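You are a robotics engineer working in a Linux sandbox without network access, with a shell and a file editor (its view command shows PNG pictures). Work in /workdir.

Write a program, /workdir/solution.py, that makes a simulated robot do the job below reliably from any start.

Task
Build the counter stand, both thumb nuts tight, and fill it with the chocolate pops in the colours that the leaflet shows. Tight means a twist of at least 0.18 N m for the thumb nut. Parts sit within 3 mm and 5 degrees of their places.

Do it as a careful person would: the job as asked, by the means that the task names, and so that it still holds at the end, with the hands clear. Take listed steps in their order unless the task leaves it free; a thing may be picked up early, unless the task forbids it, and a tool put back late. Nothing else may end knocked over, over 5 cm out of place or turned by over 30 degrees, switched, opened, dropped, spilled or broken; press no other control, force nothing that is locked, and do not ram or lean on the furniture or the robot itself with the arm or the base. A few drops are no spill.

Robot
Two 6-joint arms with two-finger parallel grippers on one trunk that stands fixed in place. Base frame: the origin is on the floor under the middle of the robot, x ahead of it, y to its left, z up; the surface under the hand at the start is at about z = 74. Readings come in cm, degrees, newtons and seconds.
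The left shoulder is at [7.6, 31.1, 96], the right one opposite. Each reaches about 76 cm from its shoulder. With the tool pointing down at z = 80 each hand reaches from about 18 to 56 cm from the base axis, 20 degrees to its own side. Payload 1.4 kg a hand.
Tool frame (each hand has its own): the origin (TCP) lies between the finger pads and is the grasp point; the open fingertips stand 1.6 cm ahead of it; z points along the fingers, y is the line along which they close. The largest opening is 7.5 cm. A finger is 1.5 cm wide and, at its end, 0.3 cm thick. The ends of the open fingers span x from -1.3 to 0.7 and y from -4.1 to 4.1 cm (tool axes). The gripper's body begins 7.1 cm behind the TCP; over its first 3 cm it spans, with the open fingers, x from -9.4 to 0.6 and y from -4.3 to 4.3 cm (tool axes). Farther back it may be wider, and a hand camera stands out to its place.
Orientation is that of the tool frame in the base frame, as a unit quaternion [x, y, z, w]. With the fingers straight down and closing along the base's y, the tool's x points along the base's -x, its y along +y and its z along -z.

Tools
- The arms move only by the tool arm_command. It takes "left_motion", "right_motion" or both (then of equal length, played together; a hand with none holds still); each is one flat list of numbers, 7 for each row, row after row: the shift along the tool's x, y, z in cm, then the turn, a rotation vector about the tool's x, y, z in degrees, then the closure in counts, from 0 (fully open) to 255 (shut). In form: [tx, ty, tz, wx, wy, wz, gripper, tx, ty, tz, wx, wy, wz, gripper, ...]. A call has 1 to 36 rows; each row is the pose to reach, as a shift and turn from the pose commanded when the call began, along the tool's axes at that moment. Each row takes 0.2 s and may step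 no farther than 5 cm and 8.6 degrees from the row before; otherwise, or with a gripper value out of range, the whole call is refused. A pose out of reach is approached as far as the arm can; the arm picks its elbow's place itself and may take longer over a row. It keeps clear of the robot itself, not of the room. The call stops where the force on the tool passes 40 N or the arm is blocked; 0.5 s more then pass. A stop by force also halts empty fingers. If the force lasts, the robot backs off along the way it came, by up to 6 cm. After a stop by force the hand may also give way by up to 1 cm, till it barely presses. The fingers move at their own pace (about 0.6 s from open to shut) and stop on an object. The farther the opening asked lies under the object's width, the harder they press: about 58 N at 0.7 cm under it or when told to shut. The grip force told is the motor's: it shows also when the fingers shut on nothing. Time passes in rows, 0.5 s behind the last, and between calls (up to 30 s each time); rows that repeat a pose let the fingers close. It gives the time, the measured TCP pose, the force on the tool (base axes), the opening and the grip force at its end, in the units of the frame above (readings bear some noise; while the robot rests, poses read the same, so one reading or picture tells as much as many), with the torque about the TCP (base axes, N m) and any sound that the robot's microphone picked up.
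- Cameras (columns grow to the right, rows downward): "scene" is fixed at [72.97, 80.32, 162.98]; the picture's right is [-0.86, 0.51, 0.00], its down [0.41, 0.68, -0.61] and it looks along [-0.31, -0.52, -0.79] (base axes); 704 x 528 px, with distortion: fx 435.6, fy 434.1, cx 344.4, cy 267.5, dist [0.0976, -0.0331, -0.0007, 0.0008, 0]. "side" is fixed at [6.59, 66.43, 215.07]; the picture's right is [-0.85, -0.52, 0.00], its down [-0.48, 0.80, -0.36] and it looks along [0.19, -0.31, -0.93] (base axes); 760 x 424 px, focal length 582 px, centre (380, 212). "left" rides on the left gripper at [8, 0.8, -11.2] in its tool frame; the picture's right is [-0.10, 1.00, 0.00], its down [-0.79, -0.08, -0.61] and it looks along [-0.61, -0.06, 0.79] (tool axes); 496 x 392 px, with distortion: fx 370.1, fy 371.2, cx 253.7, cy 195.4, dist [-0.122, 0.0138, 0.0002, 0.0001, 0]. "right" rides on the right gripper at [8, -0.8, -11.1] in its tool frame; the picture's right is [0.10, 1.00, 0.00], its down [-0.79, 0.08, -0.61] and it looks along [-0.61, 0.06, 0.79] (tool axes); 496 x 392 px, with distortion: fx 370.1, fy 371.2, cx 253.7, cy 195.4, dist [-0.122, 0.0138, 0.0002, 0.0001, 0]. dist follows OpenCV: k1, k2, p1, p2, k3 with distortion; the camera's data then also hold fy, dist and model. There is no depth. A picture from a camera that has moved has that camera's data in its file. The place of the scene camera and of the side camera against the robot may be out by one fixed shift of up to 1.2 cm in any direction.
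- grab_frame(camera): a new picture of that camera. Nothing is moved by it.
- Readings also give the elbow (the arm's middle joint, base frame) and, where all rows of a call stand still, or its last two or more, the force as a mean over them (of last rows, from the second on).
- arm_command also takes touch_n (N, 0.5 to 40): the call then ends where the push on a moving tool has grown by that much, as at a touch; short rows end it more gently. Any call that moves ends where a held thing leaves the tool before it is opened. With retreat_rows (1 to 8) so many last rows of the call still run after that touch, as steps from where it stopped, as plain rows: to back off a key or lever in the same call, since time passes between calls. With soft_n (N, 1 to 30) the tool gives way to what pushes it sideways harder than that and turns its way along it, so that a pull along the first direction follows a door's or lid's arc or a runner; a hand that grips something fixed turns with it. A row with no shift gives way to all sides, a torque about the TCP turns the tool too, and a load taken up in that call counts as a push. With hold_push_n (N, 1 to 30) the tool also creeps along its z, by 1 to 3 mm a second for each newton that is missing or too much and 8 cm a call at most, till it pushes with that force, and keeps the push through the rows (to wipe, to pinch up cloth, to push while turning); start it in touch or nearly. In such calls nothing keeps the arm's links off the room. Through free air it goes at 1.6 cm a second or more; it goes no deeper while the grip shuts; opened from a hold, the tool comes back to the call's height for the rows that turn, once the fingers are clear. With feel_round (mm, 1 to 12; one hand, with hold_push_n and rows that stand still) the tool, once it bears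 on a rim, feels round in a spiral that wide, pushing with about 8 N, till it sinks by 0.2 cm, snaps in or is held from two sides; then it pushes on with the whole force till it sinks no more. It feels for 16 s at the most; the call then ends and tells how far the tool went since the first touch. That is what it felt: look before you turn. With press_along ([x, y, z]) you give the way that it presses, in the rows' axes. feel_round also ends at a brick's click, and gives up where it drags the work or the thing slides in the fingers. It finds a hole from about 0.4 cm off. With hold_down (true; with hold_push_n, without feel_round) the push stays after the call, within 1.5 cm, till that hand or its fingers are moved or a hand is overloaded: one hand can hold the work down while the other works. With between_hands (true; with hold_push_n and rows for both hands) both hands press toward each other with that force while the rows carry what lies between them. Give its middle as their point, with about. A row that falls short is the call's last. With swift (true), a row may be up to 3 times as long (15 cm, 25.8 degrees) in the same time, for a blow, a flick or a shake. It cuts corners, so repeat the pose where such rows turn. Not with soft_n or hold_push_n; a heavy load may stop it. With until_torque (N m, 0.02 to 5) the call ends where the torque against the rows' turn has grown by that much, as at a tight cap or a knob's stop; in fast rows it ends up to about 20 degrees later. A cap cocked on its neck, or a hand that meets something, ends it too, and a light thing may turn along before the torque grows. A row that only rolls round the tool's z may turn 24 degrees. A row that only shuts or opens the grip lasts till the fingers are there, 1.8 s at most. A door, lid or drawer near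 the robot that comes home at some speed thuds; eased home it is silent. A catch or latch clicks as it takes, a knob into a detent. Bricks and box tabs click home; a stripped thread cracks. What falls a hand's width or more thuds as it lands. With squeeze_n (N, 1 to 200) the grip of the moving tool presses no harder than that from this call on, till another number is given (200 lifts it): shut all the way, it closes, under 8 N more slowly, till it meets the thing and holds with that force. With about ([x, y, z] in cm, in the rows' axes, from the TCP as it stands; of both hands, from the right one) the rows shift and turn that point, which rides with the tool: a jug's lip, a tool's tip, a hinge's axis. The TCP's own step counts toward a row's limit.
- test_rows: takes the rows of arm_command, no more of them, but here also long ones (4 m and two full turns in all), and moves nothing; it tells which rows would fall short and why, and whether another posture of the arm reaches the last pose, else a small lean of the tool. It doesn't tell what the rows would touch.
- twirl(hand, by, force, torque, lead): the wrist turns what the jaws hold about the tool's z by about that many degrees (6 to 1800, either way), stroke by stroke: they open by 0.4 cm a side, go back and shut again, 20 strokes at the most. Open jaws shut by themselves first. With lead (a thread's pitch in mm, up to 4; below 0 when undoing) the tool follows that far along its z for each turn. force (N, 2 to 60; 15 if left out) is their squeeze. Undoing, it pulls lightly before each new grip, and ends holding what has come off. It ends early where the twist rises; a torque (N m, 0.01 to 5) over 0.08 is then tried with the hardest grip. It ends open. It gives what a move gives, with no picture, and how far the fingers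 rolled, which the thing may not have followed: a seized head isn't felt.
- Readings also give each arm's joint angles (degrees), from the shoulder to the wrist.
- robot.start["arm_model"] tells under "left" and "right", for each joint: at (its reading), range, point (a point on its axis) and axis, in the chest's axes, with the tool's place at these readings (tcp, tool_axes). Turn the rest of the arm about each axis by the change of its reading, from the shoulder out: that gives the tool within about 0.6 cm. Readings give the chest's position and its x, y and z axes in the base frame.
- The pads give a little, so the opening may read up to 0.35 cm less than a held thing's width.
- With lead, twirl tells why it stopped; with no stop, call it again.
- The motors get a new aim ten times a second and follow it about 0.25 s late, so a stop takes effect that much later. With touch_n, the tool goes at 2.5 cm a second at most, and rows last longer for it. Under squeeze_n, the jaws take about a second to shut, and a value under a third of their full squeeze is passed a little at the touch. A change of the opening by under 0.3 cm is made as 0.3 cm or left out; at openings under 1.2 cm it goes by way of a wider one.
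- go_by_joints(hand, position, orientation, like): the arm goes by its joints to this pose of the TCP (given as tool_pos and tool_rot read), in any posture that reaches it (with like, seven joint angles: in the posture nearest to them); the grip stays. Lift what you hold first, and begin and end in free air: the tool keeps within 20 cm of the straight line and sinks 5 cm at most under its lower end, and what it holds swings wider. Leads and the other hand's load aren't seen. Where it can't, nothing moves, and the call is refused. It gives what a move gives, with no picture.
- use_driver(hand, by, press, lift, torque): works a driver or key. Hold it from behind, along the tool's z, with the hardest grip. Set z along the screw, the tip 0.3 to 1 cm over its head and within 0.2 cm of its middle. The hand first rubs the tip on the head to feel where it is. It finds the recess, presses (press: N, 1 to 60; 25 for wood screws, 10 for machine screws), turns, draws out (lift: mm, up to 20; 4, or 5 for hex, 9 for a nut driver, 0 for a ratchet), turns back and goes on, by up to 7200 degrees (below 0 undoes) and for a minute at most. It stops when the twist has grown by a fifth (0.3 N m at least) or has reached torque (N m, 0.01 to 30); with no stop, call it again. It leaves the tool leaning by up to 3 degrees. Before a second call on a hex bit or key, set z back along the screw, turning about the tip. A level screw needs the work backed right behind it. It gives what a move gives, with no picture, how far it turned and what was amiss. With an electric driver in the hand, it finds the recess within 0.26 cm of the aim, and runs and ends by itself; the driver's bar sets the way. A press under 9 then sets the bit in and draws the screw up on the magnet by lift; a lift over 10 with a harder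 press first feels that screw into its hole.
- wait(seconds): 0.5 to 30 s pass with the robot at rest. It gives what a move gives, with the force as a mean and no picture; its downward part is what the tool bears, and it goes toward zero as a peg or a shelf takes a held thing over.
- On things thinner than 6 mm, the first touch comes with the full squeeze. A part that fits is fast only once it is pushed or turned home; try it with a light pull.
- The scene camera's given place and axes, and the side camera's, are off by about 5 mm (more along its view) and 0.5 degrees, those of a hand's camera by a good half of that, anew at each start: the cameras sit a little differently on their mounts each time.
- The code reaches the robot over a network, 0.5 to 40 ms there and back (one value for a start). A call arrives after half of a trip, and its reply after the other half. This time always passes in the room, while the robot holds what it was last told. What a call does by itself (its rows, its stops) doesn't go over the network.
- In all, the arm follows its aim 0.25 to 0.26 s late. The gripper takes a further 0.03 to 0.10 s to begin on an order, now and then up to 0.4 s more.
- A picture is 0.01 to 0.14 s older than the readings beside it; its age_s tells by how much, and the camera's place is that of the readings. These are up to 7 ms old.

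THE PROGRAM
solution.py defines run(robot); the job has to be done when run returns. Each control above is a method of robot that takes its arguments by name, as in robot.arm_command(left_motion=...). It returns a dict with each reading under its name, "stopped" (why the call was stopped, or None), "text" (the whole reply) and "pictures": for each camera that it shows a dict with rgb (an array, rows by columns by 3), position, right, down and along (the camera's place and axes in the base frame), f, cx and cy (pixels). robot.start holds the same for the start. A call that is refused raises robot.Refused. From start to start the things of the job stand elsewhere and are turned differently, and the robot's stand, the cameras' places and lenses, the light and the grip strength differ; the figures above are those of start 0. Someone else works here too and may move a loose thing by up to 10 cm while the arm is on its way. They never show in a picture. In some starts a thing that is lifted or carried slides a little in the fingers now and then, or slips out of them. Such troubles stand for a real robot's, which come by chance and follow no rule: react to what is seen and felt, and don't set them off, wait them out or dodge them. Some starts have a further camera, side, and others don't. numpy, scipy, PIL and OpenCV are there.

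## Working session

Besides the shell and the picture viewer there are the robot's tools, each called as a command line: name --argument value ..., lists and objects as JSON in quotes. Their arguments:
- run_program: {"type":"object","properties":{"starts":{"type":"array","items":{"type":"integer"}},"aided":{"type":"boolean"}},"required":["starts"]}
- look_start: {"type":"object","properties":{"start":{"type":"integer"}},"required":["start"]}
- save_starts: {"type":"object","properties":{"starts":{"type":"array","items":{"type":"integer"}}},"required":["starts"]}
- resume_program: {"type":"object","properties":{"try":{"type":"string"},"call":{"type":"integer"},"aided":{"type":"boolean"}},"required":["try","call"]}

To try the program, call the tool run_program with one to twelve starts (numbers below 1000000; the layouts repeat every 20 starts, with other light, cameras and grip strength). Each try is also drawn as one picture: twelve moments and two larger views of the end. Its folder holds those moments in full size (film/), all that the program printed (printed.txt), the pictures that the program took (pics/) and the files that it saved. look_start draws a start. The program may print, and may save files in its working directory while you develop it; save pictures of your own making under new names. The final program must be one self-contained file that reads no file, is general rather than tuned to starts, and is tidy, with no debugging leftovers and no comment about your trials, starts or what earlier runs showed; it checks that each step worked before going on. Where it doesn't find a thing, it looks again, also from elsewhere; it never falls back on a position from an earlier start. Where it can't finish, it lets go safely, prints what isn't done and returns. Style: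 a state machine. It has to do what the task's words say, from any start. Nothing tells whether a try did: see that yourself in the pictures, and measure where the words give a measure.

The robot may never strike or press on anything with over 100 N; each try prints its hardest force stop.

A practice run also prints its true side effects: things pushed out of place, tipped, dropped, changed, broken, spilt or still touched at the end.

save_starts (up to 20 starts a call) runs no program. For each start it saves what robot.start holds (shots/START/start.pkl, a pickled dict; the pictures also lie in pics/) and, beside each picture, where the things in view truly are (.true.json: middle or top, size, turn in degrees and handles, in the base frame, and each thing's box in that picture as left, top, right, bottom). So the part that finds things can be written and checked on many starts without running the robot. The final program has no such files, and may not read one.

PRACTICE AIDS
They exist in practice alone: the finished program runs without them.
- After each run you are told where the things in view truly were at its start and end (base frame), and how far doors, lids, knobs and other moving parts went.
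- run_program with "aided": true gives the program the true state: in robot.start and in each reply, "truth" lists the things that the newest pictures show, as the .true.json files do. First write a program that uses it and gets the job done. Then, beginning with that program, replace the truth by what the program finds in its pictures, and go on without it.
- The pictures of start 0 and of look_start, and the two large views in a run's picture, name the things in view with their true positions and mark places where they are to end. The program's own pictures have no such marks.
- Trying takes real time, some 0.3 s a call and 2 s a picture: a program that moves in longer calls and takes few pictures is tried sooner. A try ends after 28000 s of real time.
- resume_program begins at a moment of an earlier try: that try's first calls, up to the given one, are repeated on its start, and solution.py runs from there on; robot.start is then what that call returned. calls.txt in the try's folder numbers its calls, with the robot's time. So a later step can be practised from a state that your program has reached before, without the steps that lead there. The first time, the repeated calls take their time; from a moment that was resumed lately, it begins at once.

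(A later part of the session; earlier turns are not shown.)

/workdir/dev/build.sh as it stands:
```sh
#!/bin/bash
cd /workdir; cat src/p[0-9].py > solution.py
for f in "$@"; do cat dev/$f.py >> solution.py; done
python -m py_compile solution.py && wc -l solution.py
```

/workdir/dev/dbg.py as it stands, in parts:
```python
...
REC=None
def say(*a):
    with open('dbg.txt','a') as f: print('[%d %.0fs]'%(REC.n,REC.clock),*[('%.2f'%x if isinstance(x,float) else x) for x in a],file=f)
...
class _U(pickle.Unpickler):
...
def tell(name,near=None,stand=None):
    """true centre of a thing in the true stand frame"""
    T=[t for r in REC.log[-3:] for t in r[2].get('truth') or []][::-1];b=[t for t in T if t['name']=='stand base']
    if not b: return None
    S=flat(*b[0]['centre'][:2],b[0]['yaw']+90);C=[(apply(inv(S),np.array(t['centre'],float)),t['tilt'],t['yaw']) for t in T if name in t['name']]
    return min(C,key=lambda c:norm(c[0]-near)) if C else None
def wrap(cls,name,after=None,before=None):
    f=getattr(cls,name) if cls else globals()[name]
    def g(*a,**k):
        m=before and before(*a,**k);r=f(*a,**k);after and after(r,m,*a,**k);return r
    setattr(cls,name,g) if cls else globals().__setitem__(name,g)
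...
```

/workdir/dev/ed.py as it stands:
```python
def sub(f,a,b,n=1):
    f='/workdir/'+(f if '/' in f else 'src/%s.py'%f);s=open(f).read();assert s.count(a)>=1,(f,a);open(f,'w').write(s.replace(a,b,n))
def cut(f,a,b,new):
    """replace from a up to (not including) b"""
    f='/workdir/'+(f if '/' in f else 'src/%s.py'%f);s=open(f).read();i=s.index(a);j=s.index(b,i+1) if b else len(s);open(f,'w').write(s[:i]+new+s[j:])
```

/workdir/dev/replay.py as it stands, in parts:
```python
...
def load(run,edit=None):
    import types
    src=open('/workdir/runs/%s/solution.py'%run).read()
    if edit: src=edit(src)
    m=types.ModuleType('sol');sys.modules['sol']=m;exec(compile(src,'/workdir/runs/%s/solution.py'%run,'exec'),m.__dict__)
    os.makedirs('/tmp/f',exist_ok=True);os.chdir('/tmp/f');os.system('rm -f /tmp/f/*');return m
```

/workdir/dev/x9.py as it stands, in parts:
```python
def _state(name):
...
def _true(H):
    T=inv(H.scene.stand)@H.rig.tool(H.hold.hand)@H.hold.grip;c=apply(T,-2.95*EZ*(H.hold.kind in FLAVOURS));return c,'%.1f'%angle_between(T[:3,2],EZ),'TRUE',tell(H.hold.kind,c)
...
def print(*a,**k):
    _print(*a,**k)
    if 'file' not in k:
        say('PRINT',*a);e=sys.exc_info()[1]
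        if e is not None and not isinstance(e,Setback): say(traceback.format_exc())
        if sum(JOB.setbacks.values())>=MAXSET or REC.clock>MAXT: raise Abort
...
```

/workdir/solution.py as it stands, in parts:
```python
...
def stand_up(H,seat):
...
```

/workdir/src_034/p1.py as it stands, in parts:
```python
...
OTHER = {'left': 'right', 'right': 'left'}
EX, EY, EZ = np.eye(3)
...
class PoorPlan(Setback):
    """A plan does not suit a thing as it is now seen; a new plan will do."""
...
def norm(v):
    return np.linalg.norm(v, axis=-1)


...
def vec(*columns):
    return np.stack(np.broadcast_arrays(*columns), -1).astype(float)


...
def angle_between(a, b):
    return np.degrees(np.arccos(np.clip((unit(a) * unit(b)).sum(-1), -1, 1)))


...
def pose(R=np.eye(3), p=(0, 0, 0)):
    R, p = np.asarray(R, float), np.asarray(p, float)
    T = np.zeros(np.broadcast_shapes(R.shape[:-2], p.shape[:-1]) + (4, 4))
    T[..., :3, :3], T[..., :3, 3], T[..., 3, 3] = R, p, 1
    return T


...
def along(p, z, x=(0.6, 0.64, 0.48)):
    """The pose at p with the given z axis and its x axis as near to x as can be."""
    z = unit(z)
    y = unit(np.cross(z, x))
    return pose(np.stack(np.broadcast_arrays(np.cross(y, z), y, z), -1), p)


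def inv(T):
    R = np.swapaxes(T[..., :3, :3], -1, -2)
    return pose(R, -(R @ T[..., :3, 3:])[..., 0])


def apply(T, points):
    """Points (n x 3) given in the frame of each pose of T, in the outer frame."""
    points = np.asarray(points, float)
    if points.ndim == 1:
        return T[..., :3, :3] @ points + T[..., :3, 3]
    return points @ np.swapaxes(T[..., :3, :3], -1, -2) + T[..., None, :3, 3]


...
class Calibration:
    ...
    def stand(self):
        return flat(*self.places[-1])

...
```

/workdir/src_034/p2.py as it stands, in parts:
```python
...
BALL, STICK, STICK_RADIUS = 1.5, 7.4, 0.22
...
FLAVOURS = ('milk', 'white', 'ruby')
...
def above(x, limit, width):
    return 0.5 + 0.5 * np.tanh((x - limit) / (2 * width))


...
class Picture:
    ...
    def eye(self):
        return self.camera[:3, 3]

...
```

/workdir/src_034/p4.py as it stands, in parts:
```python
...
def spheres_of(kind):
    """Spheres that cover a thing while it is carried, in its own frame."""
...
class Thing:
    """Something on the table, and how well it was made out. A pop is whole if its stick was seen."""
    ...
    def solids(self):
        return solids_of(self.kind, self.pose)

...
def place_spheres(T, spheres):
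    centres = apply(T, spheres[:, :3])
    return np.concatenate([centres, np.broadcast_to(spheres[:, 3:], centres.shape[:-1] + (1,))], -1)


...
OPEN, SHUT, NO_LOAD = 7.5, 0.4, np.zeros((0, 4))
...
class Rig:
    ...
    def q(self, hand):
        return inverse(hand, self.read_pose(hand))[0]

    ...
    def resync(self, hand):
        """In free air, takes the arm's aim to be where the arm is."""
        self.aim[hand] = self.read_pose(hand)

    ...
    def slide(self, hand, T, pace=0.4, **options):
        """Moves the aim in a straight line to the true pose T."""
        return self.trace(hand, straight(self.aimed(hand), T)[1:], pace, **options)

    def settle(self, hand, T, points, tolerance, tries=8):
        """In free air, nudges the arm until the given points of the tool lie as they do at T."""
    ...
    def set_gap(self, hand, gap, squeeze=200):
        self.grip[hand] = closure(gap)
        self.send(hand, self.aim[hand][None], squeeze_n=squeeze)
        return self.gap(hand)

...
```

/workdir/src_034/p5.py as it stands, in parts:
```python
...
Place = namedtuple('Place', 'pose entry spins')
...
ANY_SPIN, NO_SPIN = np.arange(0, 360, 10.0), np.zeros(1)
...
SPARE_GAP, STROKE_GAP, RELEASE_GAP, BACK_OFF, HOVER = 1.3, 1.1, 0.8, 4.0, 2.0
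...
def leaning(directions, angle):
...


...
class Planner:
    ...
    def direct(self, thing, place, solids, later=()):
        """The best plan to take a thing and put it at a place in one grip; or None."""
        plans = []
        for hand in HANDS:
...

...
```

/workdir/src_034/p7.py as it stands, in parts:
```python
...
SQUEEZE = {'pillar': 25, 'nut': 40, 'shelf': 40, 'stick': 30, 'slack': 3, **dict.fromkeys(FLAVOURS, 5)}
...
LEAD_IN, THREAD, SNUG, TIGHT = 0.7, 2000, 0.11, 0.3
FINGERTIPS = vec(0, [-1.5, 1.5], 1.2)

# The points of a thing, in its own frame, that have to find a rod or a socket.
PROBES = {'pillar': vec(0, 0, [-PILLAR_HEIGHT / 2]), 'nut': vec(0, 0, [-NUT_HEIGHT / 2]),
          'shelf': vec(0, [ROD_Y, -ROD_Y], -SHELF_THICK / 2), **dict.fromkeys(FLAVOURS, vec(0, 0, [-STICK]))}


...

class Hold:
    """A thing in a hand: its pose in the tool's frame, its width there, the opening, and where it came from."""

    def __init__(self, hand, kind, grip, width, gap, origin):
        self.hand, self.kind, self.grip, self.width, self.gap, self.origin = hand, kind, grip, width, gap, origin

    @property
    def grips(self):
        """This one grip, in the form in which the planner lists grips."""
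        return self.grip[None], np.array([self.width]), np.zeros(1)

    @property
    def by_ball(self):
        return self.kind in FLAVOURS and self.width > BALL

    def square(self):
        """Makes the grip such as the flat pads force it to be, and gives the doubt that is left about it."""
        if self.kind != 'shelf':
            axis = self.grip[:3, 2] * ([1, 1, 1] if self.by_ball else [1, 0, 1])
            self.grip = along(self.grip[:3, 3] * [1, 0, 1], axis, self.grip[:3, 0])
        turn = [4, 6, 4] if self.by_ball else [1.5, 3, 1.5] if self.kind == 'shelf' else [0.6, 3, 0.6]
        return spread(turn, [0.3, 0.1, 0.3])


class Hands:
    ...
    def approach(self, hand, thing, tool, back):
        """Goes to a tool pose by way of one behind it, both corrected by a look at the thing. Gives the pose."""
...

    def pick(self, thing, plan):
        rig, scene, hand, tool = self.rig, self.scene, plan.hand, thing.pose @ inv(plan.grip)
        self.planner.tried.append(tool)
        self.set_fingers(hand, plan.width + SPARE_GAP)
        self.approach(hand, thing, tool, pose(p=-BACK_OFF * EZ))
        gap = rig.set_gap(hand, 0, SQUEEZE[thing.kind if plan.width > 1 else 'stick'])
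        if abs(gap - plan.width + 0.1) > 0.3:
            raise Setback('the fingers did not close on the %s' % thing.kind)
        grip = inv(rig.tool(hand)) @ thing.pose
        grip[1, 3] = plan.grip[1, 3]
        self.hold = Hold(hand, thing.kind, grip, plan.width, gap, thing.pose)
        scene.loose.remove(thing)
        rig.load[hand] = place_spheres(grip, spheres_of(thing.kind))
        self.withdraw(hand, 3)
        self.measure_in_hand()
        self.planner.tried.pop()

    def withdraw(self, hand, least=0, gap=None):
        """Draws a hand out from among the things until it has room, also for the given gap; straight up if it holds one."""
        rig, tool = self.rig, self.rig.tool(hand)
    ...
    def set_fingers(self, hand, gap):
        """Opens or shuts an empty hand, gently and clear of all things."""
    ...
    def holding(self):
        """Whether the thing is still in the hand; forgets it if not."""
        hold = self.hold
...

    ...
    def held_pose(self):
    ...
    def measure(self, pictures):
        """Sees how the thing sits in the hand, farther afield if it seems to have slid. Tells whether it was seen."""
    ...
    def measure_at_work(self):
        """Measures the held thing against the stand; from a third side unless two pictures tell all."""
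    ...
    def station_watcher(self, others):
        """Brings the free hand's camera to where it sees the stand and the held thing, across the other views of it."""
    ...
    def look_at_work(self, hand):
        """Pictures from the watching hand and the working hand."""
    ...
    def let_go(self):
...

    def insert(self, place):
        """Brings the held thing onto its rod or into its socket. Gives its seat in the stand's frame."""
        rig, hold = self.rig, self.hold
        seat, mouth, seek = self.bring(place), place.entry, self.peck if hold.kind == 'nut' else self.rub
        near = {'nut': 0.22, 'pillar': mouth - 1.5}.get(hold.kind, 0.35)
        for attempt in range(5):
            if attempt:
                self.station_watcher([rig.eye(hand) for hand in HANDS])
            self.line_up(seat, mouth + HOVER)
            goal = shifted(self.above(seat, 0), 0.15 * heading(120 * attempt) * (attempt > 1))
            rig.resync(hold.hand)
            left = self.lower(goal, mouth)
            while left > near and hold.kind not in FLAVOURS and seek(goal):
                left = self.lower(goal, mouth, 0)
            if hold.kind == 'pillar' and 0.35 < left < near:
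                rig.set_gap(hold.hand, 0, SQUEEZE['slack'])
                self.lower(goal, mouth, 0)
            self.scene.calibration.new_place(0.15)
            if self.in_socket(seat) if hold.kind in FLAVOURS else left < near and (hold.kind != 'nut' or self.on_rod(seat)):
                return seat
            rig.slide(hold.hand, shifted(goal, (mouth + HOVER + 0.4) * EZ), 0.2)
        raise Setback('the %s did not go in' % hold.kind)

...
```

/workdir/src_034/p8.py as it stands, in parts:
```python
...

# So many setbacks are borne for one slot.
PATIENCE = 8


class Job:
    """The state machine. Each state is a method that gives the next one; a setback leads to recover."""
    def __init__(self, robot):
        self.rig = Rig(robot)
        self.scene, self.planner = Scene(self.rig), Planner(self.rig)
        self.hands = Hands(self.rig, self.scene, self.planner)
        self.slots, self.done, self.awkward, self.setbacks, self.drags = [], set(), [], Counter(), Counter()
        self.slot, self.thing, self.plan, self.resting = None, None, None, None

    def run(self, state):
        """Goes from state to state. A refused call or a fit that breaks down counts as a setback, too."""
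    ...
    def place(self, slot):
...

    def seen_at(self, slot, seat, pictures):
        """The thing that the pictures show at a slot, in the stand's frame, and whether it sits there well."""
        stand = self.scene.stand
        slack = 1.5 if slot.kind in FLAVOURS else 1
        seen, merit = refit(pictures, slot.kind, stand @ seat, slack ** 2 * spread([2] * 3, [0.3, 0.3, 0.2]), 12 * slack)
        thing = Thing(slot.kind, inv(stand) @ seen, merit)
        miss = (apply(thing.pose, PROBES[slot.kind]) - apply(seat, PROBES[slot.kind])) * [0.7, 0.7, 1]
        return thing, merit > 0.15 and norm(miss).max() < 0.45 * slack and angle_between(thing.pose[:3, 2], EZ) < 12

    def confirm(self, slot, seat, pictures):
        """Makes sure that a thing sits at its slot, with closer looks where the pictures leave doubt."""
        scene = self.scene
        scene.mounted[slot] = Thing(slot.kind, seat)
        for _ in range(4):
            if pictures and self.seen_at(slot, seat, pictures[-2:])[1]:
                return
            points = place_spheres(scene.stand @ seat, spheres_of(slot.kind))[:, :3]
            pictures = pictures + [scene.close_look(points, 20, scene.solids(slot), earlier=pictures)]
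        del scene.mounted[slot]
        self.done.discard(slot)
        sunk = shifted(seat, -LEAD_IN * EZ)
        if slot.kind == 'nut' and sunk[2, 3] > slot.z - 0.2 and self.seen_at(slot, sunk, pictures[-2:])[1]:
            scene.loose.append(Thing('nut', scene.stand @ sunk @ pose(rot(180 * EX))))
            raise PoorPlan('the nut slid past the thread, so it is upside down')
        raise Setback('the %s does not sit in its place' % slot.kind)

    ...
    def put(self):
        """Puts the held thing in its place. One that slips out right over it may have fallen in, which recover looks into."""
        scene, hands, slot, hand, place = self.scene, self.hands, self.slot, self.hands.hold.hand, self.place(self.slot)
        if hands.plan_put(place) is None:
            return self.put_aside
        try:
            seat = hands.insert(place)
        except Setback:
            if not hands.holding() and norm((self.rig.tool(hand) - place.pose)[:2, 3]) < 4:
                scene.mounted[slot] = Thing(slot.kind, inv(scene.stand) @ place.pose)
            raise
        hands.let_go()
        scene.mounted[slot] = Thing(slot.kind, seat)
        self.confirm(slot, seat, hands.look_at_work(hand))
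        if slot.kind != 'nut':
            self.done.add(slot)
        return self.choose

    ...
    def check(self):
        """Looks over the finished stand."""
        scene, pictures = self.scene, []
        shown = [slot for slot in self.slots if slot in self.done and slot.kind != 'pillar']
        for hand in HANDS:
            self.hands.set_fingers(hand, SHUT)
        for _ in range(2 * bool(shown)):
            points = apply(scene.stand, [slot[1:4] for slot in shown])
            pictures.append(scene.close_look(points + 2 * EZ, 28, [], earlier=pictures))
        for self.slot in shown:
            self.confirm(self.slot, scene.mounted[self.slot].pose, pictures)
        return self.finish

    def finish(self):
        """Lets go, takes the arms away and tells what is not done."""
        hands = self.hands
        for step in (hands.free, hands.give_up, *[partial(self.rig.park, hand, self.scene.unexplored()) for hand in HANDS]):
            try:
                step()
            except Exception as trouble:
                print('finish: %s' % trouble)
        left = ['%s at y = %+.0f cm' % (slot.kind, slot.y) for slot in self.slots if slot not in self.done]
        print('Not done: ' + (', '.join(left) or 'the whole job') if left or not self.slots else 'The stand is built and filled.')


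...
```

```bash
cd /workdir/dev; cat > tmp.py <<'E'
from ed import *
sub('p7','''FINGERTIPS = vec(0, [-1.5, 1.5], 1.2)
''','''FINGERTIPS = vec(0, [-1.5, 1.5], 1.2)

# A stick has PLAY in its socket. Let go within UPRIGHT degrees, a pop stands on the stick's flat end;
# past LEANING it goes on sinking against the socket's wall, farther than the task allows.
PLAY, UPRIGHT, LEANING = 0.09, 0.8, 2.2
''')
sub('p7','''class Hold:
''','''def socketed(T, seat):
    """The pose of a pop that is seen at T, given that its stick is in the socket of a seat."""
    foot = (apply(T, -STICK * EZ) - seat[:3, 3]) * [1, 1, 0]
    foot *= PLAY / max(norm(foot), PLAY)
    return along(T[:3, 3], (T - seat)[:3, 3] * [1, 1, 0] - foot + STICK * EZ, T[:3, 0])


def lean_of(T):
    return angle_between(T[:3, 2], EZ)


class Hold:
''')
sub('p7','''    def pick(self, thing, plan):
        rig, scene, hand, tool = self.rig, self.scene, plan.hand, thing.pose @ inv(plan.grip)
        self.planner.tried.append(tool)
        self.set_fingers(hand, plan.width + SPARE_GAP)
        self.approach(hand, thing, tool, pose(p=-BACK_OFF * EZ))
''','''    def grasp(self, thing, plan):
        rig, scene, hand = self.rig, self.scene, plan.hand
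        self.set_fingers(hand, plan.width + SPARE_GAP)
        self.approach(hand, thing, thing.pose @ inv(plan.grip), pose(p=-BACK_OFF * EZ))
''')
sub('p7','''        rig.load[hand] = place_spheres(grip, spheres_of(thing.kind))
        self.withdraw(hand, 3)
''','''        rig.load[hand] = place_spheres(grip, spheres_of(thing.kind))

    def pick(self, thing, plan):
        self.planner.tried.append(thing.pose @ inv(plan.grip))
        self.grasp(thing, plan)
        self.withdraw(plan.hand, 3)
''')
sub('p7','''    def insert(self, place):
''','''    def stand_up(self, seat):
        """Lets go of a pop that is in its socket: upright, and just off the bottom, so that the arm does not lurch."""
        rig, scene, hold, hand = self.rig, self.scene, self.hold, self.hold.hand
        for attempt in range(5):
            T = socketed(self.held_pose(), scene.stand @ seat)
            if attempt and lean_of(T) < UPRIGHT and 0.03 < (T - scene.stand @ seat)[2, 3] < 0.4:
                break
            hold.grip = inv(rig.tool(hand)) @ T
            if not attempt:
                rig.resync(hand)
                rig.slide(hand, self.above(seat, 0.45), 0.2)
            rig.settle(hand, self.above(seat, 0.22), hold.grip[None, :3, 3], 0.07, 6)
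            self.measure(self.look_at_work(hand))
        room = rig.room(hand, rig.q(hand), scene.solids(), hold.width + RELEASE_GAP, NO_LOAD)
        rig.set_gap(hand, hold.width + RELEASE_GAP + np.clip(room - 0.4, 0, 0.8), SQUEEZE['slack'])
        self.hold, rig.load[hand] = None, NO_LOAD
        rig.slide(hand, rig.tool(hand) @ pose(p=-3.4 * EZ), 0.2)

    def insert(self, place):
''')
sub('p8','''# So many setbacks are borne for one slot.
PATIENCE = 8
''','''# So many setbacks are borne for one slot, and so often is a leaning pop stood up anew.
PATIENCE, STRAIGHTENINGS = 8, 4
''')
sub('p8','''        self.slot, self.thing, self.plan, self.resting = None, None, None, None
''','''        self.slot, self.thing, self.plan, self.resting = None, None, None, None
        self.leaning, self.straightened = {}, Counter()
''')
sub('p8','''and angle_between(thing.pose[:3, 2], EZ) < 12''','''and lean_of(thing.pose) < 12''')
sub('p8','''        """Makes sure that a thing sits at its slot, with closer looks where the pictures leave doubt."""''',
'''        """Makes sure that a thing sits at its slot, with closer looks where the pictures leave doubt. Gives its pose."""''')
sub('p8','''            if pictures and self.seen_at(slot, seat, pictures[-2:])[1]:
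                return
''','''            thing, sits = self.seen_at(slot, seat, pictures[-2:]) if pictures else (None, False)
            if sits:
                return thing.pose
''')
sub('p8','''            seat = hands.insert(place)
        except Setback:
            if not hands.holding() and norm((self.rig.tool(hand) - place.pose)[:2, 3]) < 4:
                scene.mounted[slot] = Thing(slot.kind, inv(scene.stand) @ place.pose)
            raise
        hands.let_go()
''','''            seat = hands.insert(place)
            if slot.kind in FLAVOURS:
                hands.stand_up(seat)
            else:
                hands.let_go()
        except Setback:
            if not hands.holding() and norm((self.rig.tool(hand) - place.pose)[:2, 3]) < 4:
                scene.mounted[slot] = Thing(slot.kind, inv(scene.stand) @ place.pose)
            raise
''')
sub('p8','''        for self.slot in shown:
            self.confirm(self.slot, scene.mounted[self.slot].pose, pictures)
        return self.finish
''','''        self.leaning = {}
        for self.slot in shown:
            seat = scene.mounted[self.slot].pose
            seen = socketed(self.confirm(self.slot, seat, pictures), seat)
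            if self.slot.kind in FLAVOURS and lean_of(seen) > LEANING:
                self.leaning[self.slot] = seen
        return self.straighten if self.to_straighten() else self.finish

    def straighten(self):
        """Takes hold of a pop that leans in its socket and stands it up."""
        scene, hands = self.scene, self.hands
        self.slot = slot = self.to_straighten()[0]
        self.straightened[slot] += 1
        thing = Thing(slot.kind, scene.stand @ self.leaning.pop(slot))
        seat = along(slot[1:4], EZ, (inv(scene.stand) @ thing.pose)[:3, 0])
        del scene.mounted[slot]
        scene.loose.append(thing)
        try:
            plan = self.planner.direct(thing, Place(scene.stand @ seat, 0, NO_SPIN), scene.solids(thing))
            if plan is None:
                raise PoorPlan('the leaning %s cannot be reached' % slot.kind)
            hands.set_fingers(OTHER[plan.hand], SHUT)
            hands.grasp(thing, plan)
            hands.station_watcher([self.rig.eye(plan.hand)])
            hands.measure_at_work()
            hands.stand_up(seat)
        finally:
            scene.loose = [other for other in scene.loose if other is not thing]
            scene.mounted[slot] = Thing(slot.kind, seat)
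            if hands.holding():
                hands.let_go()
        return self.straighten if self.to_straighten() else self.check
''')
sub('p8','''    def seen_at(self, slot, seat, pictures):''','''    def to_straighten(self):
        return [slot for slot in self.leaning if self.straightened[slot] < STRAIGHTENINGS]

    def seen_at(self, slot, seat, pictures):''')
sub('p8','''        print('Not done: ' + (', '.join(left) or 'the whole job') if left or not self.slots else 'The stand is built and filled.')''',
'''        left += ['standing up the %s at y = %+.0f cm' % (slot.kind, slot.y) for slot in self.leaning]
        print('Not done: ' + (', '.join(left) or 'the whole job') if left or not self.slots else 'The stand is built and filled.')''')
E
python tmp.py; cat > x13.py <<'E'
MAXT=9000
def _all(j): return [int((tell('pop',np.array(s[1:4])-2.95*EZ) or [0,-1])[1]) for s in j.slots if s in j.done and s.kind in FLAVOURS]
_state('straighten')
def _su(H,seat):
    H.rig.up=seat
def _gap_before(g,h,gap,*a,**k):
    H=JOB.hands
    if getattr(g,'up',None) is not None and H.hold and H.hold.hand==h and gap>0:
        S=H.scene.stand@g.up;T=socketed(H.held_pose(),S);g.up=None
        return (g.tool(h),T,S,_true(H)[-1],H.hold)
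def _gap_after(r,m,g,h,gap,*a,**k):
    if m:
        tool,T,S,tr,hold=m;t2=_true(JOB.hands)[-1]
        say('XOPEN w',hold.width,'gap',float(gap),'yt %.0f zt %.0f'%(np.degrees(np.arcsin(tool[2,1])),angle_between(tool[:3,2],-EZ)),'lean %.1f'%lean_of(T),'ball',(T-S)[:3,3],'pad',hold.grip[:3,3].round(1),'arm',(g.tool(h)-tool)[:3,3],'true',tr and tr[1],t2 and t2[1]);g.last=inv(JOB.scene.stand)@S
wrap(Rig,'set_gap',_gap_after,_gap_before)
wrap(Hands,'stand_up',lambda r,m,H,seat:say('XOUT',(tell('pop',seat[:3,3]-2.95*EZ) or [0,-1])[1],'calls',REC.n-m,'all',_all(JOB)),lambda H,seat:(_su(H,seat),REC.n)[1])
wrap(Job,'confirm',lambda r,m,j,slot,seat,P:slot.kind in FLAVOURS and say('XCONF lean %.1f'%lean_of(socketed(r,seat)),(r-seat)[:3,3],'true',(tell('pop',seat[:3,3]-2.95*EZ) or [0,-1])[1]))
wrap(Job,'finish',lambda r,m,j:say('XEND',_all(j)));Job.finish.__name__='finish'
E
cat > x14.py <<'E'
MODE='pops';STRAIGHTENINGS=1
_f=Job.survey
def _survey(j):
    r=_f(j);j.slots=[s for s in j.slots if s.x<0][:4];return r
Job.survey=_survey;MODE='all'
E
cd ..; python dev/lint.py 130; dev/build.sh dbg x9 x13; cd dev; cat dry.py | head -70; (time python dry.py 3) 2>&1 | tail -8
```

```text
2660 lines; over 130 : 0 max 130
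2813 solution.py
"""dry run of the built solution.py with a kinematic mock robot and perfect sight"""
import sys,os,types,time
import pl,truth,numpy as np
def dry(k):
    m=types.ModuleType('sol');sys.modules['sol']=m;exec(compile(open('/workdir/solution.py').read(),'/workdir/solution.py','exec'),m.__dict__)
    d='/tmp/dry%d'%k;os.makedirs(d,exist_ok=True);os.chdir(d);os.system('rm -f %s/*'%d);m.overlay=lambda *a:None;m.snap=lambda *a:None
    S,things=pl.world(k);things=[m.Thing(t.kind,t.pose) for t in things];J=[];start=truth.start(k)
    class Mock:
        Refused=KeyError
        def __init__(s): s.start=start;s.r={a:b for a,b in start.items() if a!='pictures'};s.r['stopped']=None;s.r['text']='';s.wound=0
        def wait(s,seconds): s.r['clock']+=seconds;return dict(s.r)
        def grab_frame(s,camera): return dict(s.r,pictures={camera:start['pictures'][camera]})
        def arm_command(s,**a):
            h=[h for h in m.HANDS if h+'_motion' in a][0];rows=np.reshape(a[h+'_motion'],(-1,7));j=J[0]
            P=m.pose(m.rot(np.vstack([np.zeros(3),rows[:,3:6]])),np.vstack([np.zeros(3),rows[:,:3]]));t=m.twist_to(P[:-1],P[1:])
            assert m.norm(t[:,3:]).max()<=5 and m.norm(t[:,:3]).max()<=8.6,'step'
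            T=pl.rd(s.r,h)@P[-1];s.r[h+'_tool_pos']=T[:3,3];s.r[h+'_tool_rot']=m.Rotation.from_matrix(T[:3,:3]).as_quat();s.r['clock']+=.2*len(rows)+.5
            nut=j.slot in j.scene.mounted and j.slot.kind=='nut';g=rows[-1,6]
            s.r[h+'_finger_gap']=(2.8 if nut else j.plan.width-.1) if g==255 else (253-g)*.0301
            if nut and g==255: s.wound+=m.norm(rows[-1,3:6])
            if not nut: s.wound=0
            s.r[h+'_moment']=[0,0,.04+.045*max(s.wound-600,0)*(g==255)];return dict(s.r)
    init=m.Job.__init__;m.Job.__init__=lambda j,r:(J.append(j),init(j,r))[1]
    def first(j):
        for h in m.HANDS: j.rig.set_gap(h,m.SHUT);j.rig.picture(h)
        j.scene.calibration.new_place(20,np.array([S[0,3],S[1,3],m.bearing(S[:3,0])]));j.scene.loose=[t for t in things if t.kind in m.SMALL or t.kind=='shelf']
        j.scene.fixtures=[t for t in things if t not in j.scene.loose];j.scene.leaflet=[t.pose for t in things if t.kind=='leaflet'][0]
        j.scene.spots=m.grid(np.arange(-16,18,1.5),np.arange(-55,55,1.5),[m.TABLE])+S[:3,3]*[1,1,0];return j.survey
    m.Job.start=first;m.Scene.sweep=m.Scene.take_stock=m.Scene.find_stand=lambda *a:None
    m.Scene.read_leaflet=lambda s:'ruby milk white ruby milk white ruby milk white'.split()
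    m.Scene.register=lambda s,p,*a:setattr(p,'on_stand',m.inv(s.stand)@p.camera)
    m.shows_stick=lambda p,f,T:m.angle_between(p.eye-T[:3,3],T[:3,2])>30;m.refit=lambda P,kind,T,*a:(T,.9);nh=m.Hands.nut_height;m.Hands.nut_height=lambda *a:nh(*a)*0
    dr=m.Hands.drag
    def drag(H,t,s):
        dr(H,t,s);t.pose=m.along(t.point,-m.lying(m.bearing(m.apply(s.first,1.6*m.EZ)+s.shift-t.point))) if t.kind in m.FLAVOURS else m.shifted(t.pose,.7*s.shift)
    m.Hands.drag=drag
    t0=time.time();r=Mock();m.run(r);print(k,'robot s %.0f cpu %.0f'%(r.r['clock'],time.time()-t0))
for k in sys.argv[1:]: dry(int(k))
The stand is built and filled.
3 robot s 934 cpu 46

real	0m46.650s
user	0m45.347s
sys	0m1.232s
```

```bash
cd /workdir; echo 'LEANING=-1;STRAIGHTENINGS=1' > dev/x15.py; dev/build.sh dbg x9 x13 x15; cd dev; (python dry.py 11 2>&1 | tail -5 & python dry.py 3 2>&1 | tail -5; wait); grep -c "STATE straighten" /tmp/dry11/dbg.txt /tmp/dry3/dbg.txt; cd ..; dev/build.sh dbg x9 x13 x14
```

```text
2814 solution.py
Not done: standing up the ruby at y = -8 cm, standing up the ruby at y = +8 cm, standing up the white at y = -3 cm, standing up the milk at y = +3 cm, standing up the white at y = -11 cm, standing up the milk at y = +11 cm, standing up the milk at y = -5 cm, standing up the white at y = +5 cm, standing up the ruby at y = +0 cm
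3 robot s 1119 cpu 59
Not done: standing up the ruby at y = -8 cm, standing up the ruby at y = +8 cm, standing up the white at y = -3 cm, standing up the milk at y = +3 cm, standing up the white at y = -11 cm, standing up the milk at y = +11 cm, standing up the milk at y = -5 cm, standing up the white at y = +5 cm, standing up the ruby at y = +0 cm
11 robot s 1110 cpu 64
/tmp/dry11/dbg.txt:9
/tmp/dry3/dbg.txt:9
2818 solution.py
```

run_program --starts '[402,406,411,412,415,418]' --aided true

```text
start 402: the program ran to its end; ended at 590 s after 428 calls; force stops 0; side effects: none; picture: runs/036_start402/film.png
truly, at the start (base frame, cm): stand base middle [50.8, 20.6, 78.7], turned -90.0 degrees; stand shelf middle [34.4, 15.0, 76.6], turned -92.0 degrees; wooden pillar middle [61.3, 7.0, 76.5], turned -102.0 degrees; wooden pillar middle [51.3, -22.5, 76.5], turned -75.0 degrees; milk chocolate pop middle [64.5, 28.7, 75.4], turned -63.0 degrees; white chocolate pop middle [36.7, -5.0, 74.9], turned 118.0 degrees; ruby chocolate pop middle [36.5, -26.0, 74.9], turned -94.0 degrees; milk chocolate pop middle [62.0, 40.9, 74.9], turned -99.0 degrees; white chocolate pop middle [32.4, 45.4, 74.9], turned 72.0 degrees; ruby chocolate pop middle [53.2, -5.0, 75.0], turned 42.0 degrees; milk chocolate pop middle [56.7, 47.3, 74.9], turned -101.0 degrees; white chocolate pop middle [48.5, 42.1, 74.9], turned -85.0 degrees; ruby chocolate pop middle [32.7, -19.2, 74.9], turned -137.0 degrees; thumb nut middle [75.4, 45.5, 74.8], turned 127.0 degrees; thumb nut middle [57.3, -3.6, 74.8], turned 40.0 degrees; drying block middle [46.5, -12.5, 75.3], turned -90.0 degrees
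truly, at the end (base frame, cm): stand base middle [50.8, 20.6, 78.7], turned -90.0 degrees; stand shelf middle [34.4, 15.0, 76.6], turned -92.0 degrees; wooden pillar middle [61.3, 7.0, 76.5], turned -102.0 degrees; wooden pillar middle [51.3, -22.5, 76.5], turned -75.0 degrees; milk chocolate pop middle [46.2, 15.4, 80.6], turned -50.0 degrees; white chocolate pop middle [36.7, -5.0, 74.9], turned 118.0 degrees; ruby chocolate pop middle [36.5, -26.0, 74.9], turned -94.0 degrees; milk chocolate pop middle [62.0, 40.9, 74.9], turned -99.0 degrees; white chocolate pop middle [46.5, 26.0, 80.7], turned 25.0 degrees; ruby chocolate pop middle [53.2, -5.0, 75.0], turned 42.0 degrees; milk chocolate pop middle [56.7, 47.3, 74.9], turned -101.0 degrees; white chocolate pop middle [46.7, 10.0, 80.7], turned 143.0 degrees; ruby chocolate pop middle [46.4, 20.9, 80.7], turned 0.0 degrees; thumb nut middle [75.4, 45.5, 74.8], turned 127.0 degrees; thumb nut middle [57.3, -3.6, 74.8], turned 40.0 degrees; drying block middle [47.3, 55.4, 75.3], turned -84.0 degrees
Not done: standing up the white at y = -11 cm, standing up the milk at y = -5 cm, standing up the ruby at y = +0 cm

start 406: the program ran to its end; ended at 580 s after 405 calls; force stops 0; side effects: none; picture: runs/036_start406/film.png
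truly, at the start (base frame, cm): stand base middle [48.0, 29.3, 78.7], turned -90.0 degrees; stand shelf middle [34.9, 26.0, 76.6], turned -84.0 degrees; wooden pillar middle [58.9, 37.8, 76.5], turned 8.0 degrees; wooden pillar middle [45.6, -23.9, 76.5], turned -63.0 degrees; milk chocolate pop middle [59.7, 30.8, 74.9], turned 15.0 degrees; white chocolate pop middle [63.7, 1.2, 74.9], turned 7.0 degrees; ruby chocolate pop middle [62.5, 14.9, 74.9], turned -58.0 degrees; milk chocolate pop middle [40.8, 47.9, 76.2], turned -150.0 degrees; white chocolate pop middle [46.0, 73.3, 74.9], turned 9.0 degrees; ruby chocolate pop middle [38.6, -1.1, 74.9], turned -101.0 degrees; milk chocolate pop middle [72.4, 54.3, 74.9], turned 9.0 degrees; white chocolate pop middle [66.5, 53.9, 74.9], turned -140.0 degrees; ruby chocolate pop middle [48.3, -15.7, 74.9], turned -88.0 degrees; thumb nut middle [29.4, 48.7, 74.8], turned 9.0 degrees; thumb nut middle [47.5, 7.1, 74.8], turned -116.0 degrees; drying block middle [46.5, -7.5, 75.3], turned -90.0 degrees
truly, at the end (base frame, cm): stand base middle [48.0, 29.3, 78.7], turned -90.0 degrees; stand shelf middle [34.9, 26.0, 76.6], turned -84.0 degrees; wooden pillar middle [58.9, 37.8, 76.5], turned 8.0 degrees; wooden pillar middle [45.6, -23.9, 76.5], turned -63.0 degrees; milk chocolate pop middle [44.0, 39.7, 80.6], turned 23.0 degrees; white chocolate pop middle [43.9, 34.7, 80.7], turned -35.0 degrees; ruby chocolate pop middle [62.5, 14.9, 74.9], turned -58.0 degrees; milk chocolate pop middle [44.2, 23.7, 80.7], turned 177.0 degrees; white chocolate pop middle [43.9, 18.5, 80.7], turned -12.0 degrees; ruby chocolate pop middle [38.6, -1.1, 74.9], turned -101.0 degrees; milk chocolate pop middle [72.4, 54.3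, 74.9], turned 9.0 degrees; white chocolate pop middle [66.5, 53.9, 74.9], turned -140.0 degrees; ruby chocolate pop middle [48.3, -15.7, 74.9], turned -88.0 degrees; thumb nut middle [29.4, 48.7, 74.8], turned 9.0 degrees; thumb nut middle [47.5, 7.1, 74.8], turned -116.0 degrees; drying block middle [46.5, 57.5, 75.3], turned -90.0 degrees
Not done: standing up the milk at y = +11 cm, standing up the milk at y = -5 cm

start 411: the program ran to its end; ended at 604 s after 399 calls; force stops 0; side effects: none; picture: runs/036_start411/film.png
truly, at the start (base frame, cm): stand base middle [37.8, 32.0, 78.7], turned 90.0 degrees; stand shelf middle [25.6, 36.5, 76.6], turned -89.0 degrees; wooden pillar middle [54.4, 49.3, 76.5], turned 22.0 degrees; wooden pillar middle [53.3, -8.0, 76.5], turned 9.0 degrees; milk chocolate pop middle [68.9, 56.9, 74.9], turned -149.0 degrees; white chocolate pop middle [20.9, 13.5, 74.7], turned 92.0 degrees; ruby chocolate pop middle [52.1, 22.0, 74.9], turned 69.0 degrees; milk chocolate pop middle [54.8, 37.3, 74.9], turned -54.0 degrees; white chocolate pop middle [57.5, 72.5, 74.9], turned -173.0 degrees; ruby chocolate pop middle [40.8, -4.5, 74.9], turned -88.0 degrees; milk chocolate pop middle [23.8, 58.7, 74.9], turned 50.0 degrees; white chocolate pop middle [46.5, 78.0, 74.9], turned -135.0 degrees; ruby chocolate pop middle [53.5, 8.5, 74.9], turned -107.0 degrees; thumb nut middle [66.1, 67.6, 74.8], turned 139.0 degrees; thumb nut middle [24.2, -9.9, 74.8], turned -50.0 degrees; shelf rest middle [25.6, 36.5, 74.6], turned -89.0 degrees
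truly, at the end (base frame, cm): stand base middle [37.8, 32.0, 78.7], turned 90.0 degrees; stand shelf middle [25.6, 36.5, 76.6], turned -89.0 degrees; wooden pillar middle [54.4, 49.3, 76.5], turned 22.0 degrees; wooden pillar middle [53.3, -8.0, 76.5], turned 9.0 degrees; milk chocolate pop middle [68.9, 56.9, 74.9], turned -149.0 degrees; white chocolate pop middle [41.8, 42.5, 80.6], turned 59.0 degrees; ruby chocolate pop middle [52.1, 22.0, 74.9], turned 69.0 degrees; milk chocolate pop middle [42.2, 21.4, 80.6], turned -5.0 degrees; white chocolate pop middle [57.5, 72.5, 74.9], turned -173.0 degrees; ruby chocolate pop middle [40.8, -4.5, 74.9], turned -88.0 degrees; milk chocolate pop middle [41.6, 37.3, 80.6], turned 79.0 degrees; white chocolate pop middle [42.3, 26.4, 80.7], turned 77.0 degrees; ruby chocolate pop middle [53.5, 8.5, 74.9], turned -107.0 degrees; thumb nut middle [66.1, 67.6, 74.8], turned 139.0 degrees; thumb nut middle [24.2, -9.9, 74.8], turned -50.0 degrees; shelf rest middle [25.6, 36.5, 74.6], turned -89.0 degrees
pick: the white lies otherwise than planned for
Not done: standing up the white at y = -11 cm, standing up the milk at y = +11 cm, standing up the milk at y = -5 cm, standing up the white at y = +5 cm

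start 412: the program ran to its end; ended at 622 s after 456 calls; force stops 0; side effects: none; picture: runs/036_start412/film.png
truly, at the start (base frame, cm): stand base middle [49.8, 29.9, 78.7], turned -80.0 degrees; stand shelf middle [31.0, 33.7, 76.6], turned -90.0 degrees; wooden pillar middle [50.2, 50.0, 76.5], turned -143.0 degrees; wooden pillar middle [58.1, 3.6, 76.5], turned 178.0 degrees; milk chocolate pop middle [46.3, 56.5, 74.9], turned 80.0 degrees; white chocolate pop middle [25.7, -5.3, 74.9], turned 178.0 degrees; ruby chocolate pop middle [51.4, -15.0, 74.9], turned 69.0 degrees; milk chocolate pop middle [60.0, 70.3, 74.9], turned 44.0 degrees; white chocolate pop middle [40.6, 76.7, 74.9], turned 138.0 degrees; ruby chocolate pop middle [48.3, 7.7, 74.9], turned 76.0 degrees; milk chocolate pop middle [58.2, 56.2, 74.9], turned -137.0 degrees; white chocolate pop middle [39.2, 49.8, 74.9], turned 99.0 degrees; ruby chocolate pop middle [40.2, -18.2, 74.9], turned 1.0 degrees; thumb nut middle [36.8, 43.4, 74.8], turned -41.0 degrees; thumb nut middle [39.7, 9.9, 74.8], turned -173.0 degrees; drying block middle [41.5, -2.5, 75.3], turned -90.0 degrees
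truly, at the end (base frame, cm): stand base middle [49.8, 29.9, 78.7], turned -80.0 degrees; stand shelf middle [31.0, 33.7, 76.6], turned -90.0 degrees; wooden pillar middle [50.2, 50.0, 76.5], turned -143.0 degrees; wooden pillar middle [58.1, 3.6, 76.5], turned 178.0 degrees; milk chocolate pop middle [43.9, 39.9, 80.7], turned -18.0 degrees; white chocolate pop middle [47.4, 18.6, 80.7], turned 163.0 degrees; ruby chocolate pop middle [51.4, -15.0, 74.9], turned 69.0 degrees; milk chocolate pop middle [60.0, 70.3, 74.9], turned 44.0 degrees; white chocolate pop middle [40.6, 76.7, 74.9], turned 138.0 degrees; ruby chocolate pop middle [48.3, 7.7, 74.9], turned 76.0 degrees; milk chocolate pop middle [46.3, 23.6, 80.6], turned 22.0 degrees; white chocolate pop middle [39.2, 49.8, 74.9], turned 99.0 degrees; ruby chocolate pop middle [45.8, 29.0, 80.7], turned 148.0 degrees; thumb nut middle [36.8, 43.4, 74.8], turned -41.0 degrees; thumb nut middle [39.7, 9.9, 74.8], turned -173.0 degrees; shelf rest middle [30.3, 28.8, 74.6], turned -82.0 degrees
Not done: standing up the milk at y = -5 cm, standing up the ruby at y = +0 cm

start 415: the program ran to its end; ended at 603 s after 418 calls; force stops 0; side effects: none; picture: runs/036_start415/film.png
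truly, at the start (base frame, cm): stand base middle [44.0, 10.0, 78.7], turned -90.0 degrees; stand shelf middle [30.2, 9.4, 76.6], turned -99.0 degrees; wooden pillar middle [62.5, 11.9, 76.5], turned 30.0 degrees; wooden pillar middle [32.2, -13.6, 76.5], turned -150.0 degrees; milk chocolate pop middle [55.5, 20.2, 74.9], turned 172.0 degrees; white chocolate pop middle [41.3, -9.9, 74.9], turned 99.0 degrees; ruby chocolate pop middle [43.3, -38.3, 74.9], turned 117.0 degrees; milk chocolate pop middle [35.8, 34.9, 74.9], turned -108.0 degrees; white chocolate pop middle [37.9, 29.9, 74.9], turned -55.0 degrees; ruby chocolate pop middle [50.7, -14.8, 74.9], turned -72.0 degrees; milk chocolate pop middle [53.6, 39.1, 76.5], turned 25.0 degrees; white chocolate pop middle [44.1, 51.1, 76.5], turned -26.0 degrees; ruby chocolate pop middle [59.1, -2.7, 74.9], turned 73.0 degrees; thumb nut middle [55.1, 4.4, 74.8], turned 113.0 degrees; thumb nut middle [62.6, -15.4, 74.8], turned 113.0 degrees; drying block middle [41.3, 45.9, 75.3], turned -98.0 degrees
truly, at the end (base frame, cm): stand base middle [44.0, 10.0, 78.7], turned -90.0 degrees; stand shelf middle [30.2, 9.4, 76.6], turned -99.0 degrees; wooden pillar middle [62.5, 11.9, 76.5], turned 30.0 degrees; wooden pillar middle [32.2, -13.6, 76.5], turned -150.0 degrees; milk chocolate pop middle [55.5, 20.2, 74.9], turned 172.0 degrees; white chocolate pop middle [41.3, -9.9, 74.9], turned 99.0 degrees; ruby chocolate pop middle [40.0, 9.6, 80.6], turned 131.0 degrees; milk chocolate pop middle [35.8, 34.9, 74.9], turned -108.0 degrees; white chocolate pop middle [40.0, 15.5, 80.7], turned -8.0 degrees; ruby chocolate pop middle [50.7, -14.8, 74.9], turned -72.0 degrees; milk chocolate pop middle [39.5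, 4.8, 80.7], turned -30.0 degrees; white chocolate pop middle [39.7, -0.5, 80.7], turned 176.0 degrees; ruby chocolate pop middle [59.1, -2.7, 74.9], turned 73.0 degrees; thumb nut middle [55.1, 4.4, 74.8], turned 113.0 degrees; thumb nut middle [62.6, -15.4, 74.8], turned 113.0 degrees; drying block middle [41.3, 45.9, 75.3], turned -98.0 degrees
Not done: standing up the white at y = -11 cm, standing up the milk at y = -5 cm, standing up the ruby at y = +0 cm, standing up the white at y = +5 cm

start 418: the program ran to its end; ended at 570 s after 389 calls; force stops 0; side effects: none; picture: runs/036_start418/film.png
truly, at the start (base frame, cm): stand base middle [43.8, 16.5, 78.7], turned -89.0 degrees; stand shelf middle [30.6, 16.1, 76.6], turned -90.0 degrees; wooden pillar middle [55.1, 24.5, 76.5], turned 5.0 degrees; wooden pillar middle [34.9, -31.5, 76.5], turned 142.0 degrees; milk chocolate pop middle [58.0, 35.7, 74.9], turned 45.0 degrees; white chocolate pop middle [62.2, -2.0, 74.9], turned -54.0 degrees; ruby chocolate pop middle [31.7, -5.1, 74.9], turned -128.0 degrees; milk chocolate pop middle [32.1, 38.6, 74.9], turned -119.0 degrees; white chocolate pop middle [63.9, 43.7, 74.9], turned -177.0 degrees; ruby chocolate pop middle [53.7, -28.3, 74.9], turned 134.0 degrees; milk chocolate pop middle [32.0, 55.5, 74.9], turned 106.0 degrees; white chocolate pop middle [43.1, 58.8, 74.9], turned 134.0 degrees; ruby chocolate pop middle [46.5, -5.0, 74.9], turned -5.0 degrees; thumb nut middle [45.6, 36.8, 74.8], turned -130.0 degrees; thumb nut middle [48.5, -3.5, 74.8], turned 94.0 degrees; drying block middle [41.5, -17.5, 75.3], turned -90.0 degrees
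truly, at the end (base frame, cm): stand base middle [43.8, 16.5, 78.7], turned -89.0 degrees; stand shelf middle [30.6, 16.1, 76.6], turned -90.0 degrees; wooden pillar middle [55.1, 24.5, 76.5], turned 5.0 degrees; wooden pillar middle [34.9, -31.5, 76.5], turned 142.0 degrees; milk chocolate pop middle [58.0, 35.7, 74.9], turned 45.0 degrees; white chocolate pop middle [40.1, 5.8, 80.6], turned -146.0 degrees; ruby chocolate pop middle [39.7, 16.5, 80.7], turned -15.0 degrees; milk chocolate pop middle [39.8, 11.1, 80.7], turned -4.0 degrees; white chocolate pop middle [63.9, 43.7, 74.9], turned -177.0 degrees; ruby chocolate pop middle [53.7, -28.3, 74.9], turned 134.0 degrees; milk chocolate pop middle [32.0, 55.5, 74.9], turned 106.0 degrees; white chocolate pop middle [39.7, 21.9, 80.7], turned -4.0 degrees; ruby chocolate pop middle [46.5, -5.0, 74.9], turned -5.0 degrees; thumb nut middle [45.6, 36.8, 74.8], turned -130.0 degrees; thumb nut middle [48.5, -3.5, 74.8], turned 94.0 degrees; drying block middle [41.5, 47.5, 75.3], turned -90.0 degrees
pick: the white lies otherwise than planned for
Not done: standing up the white at y = -11 cm
```

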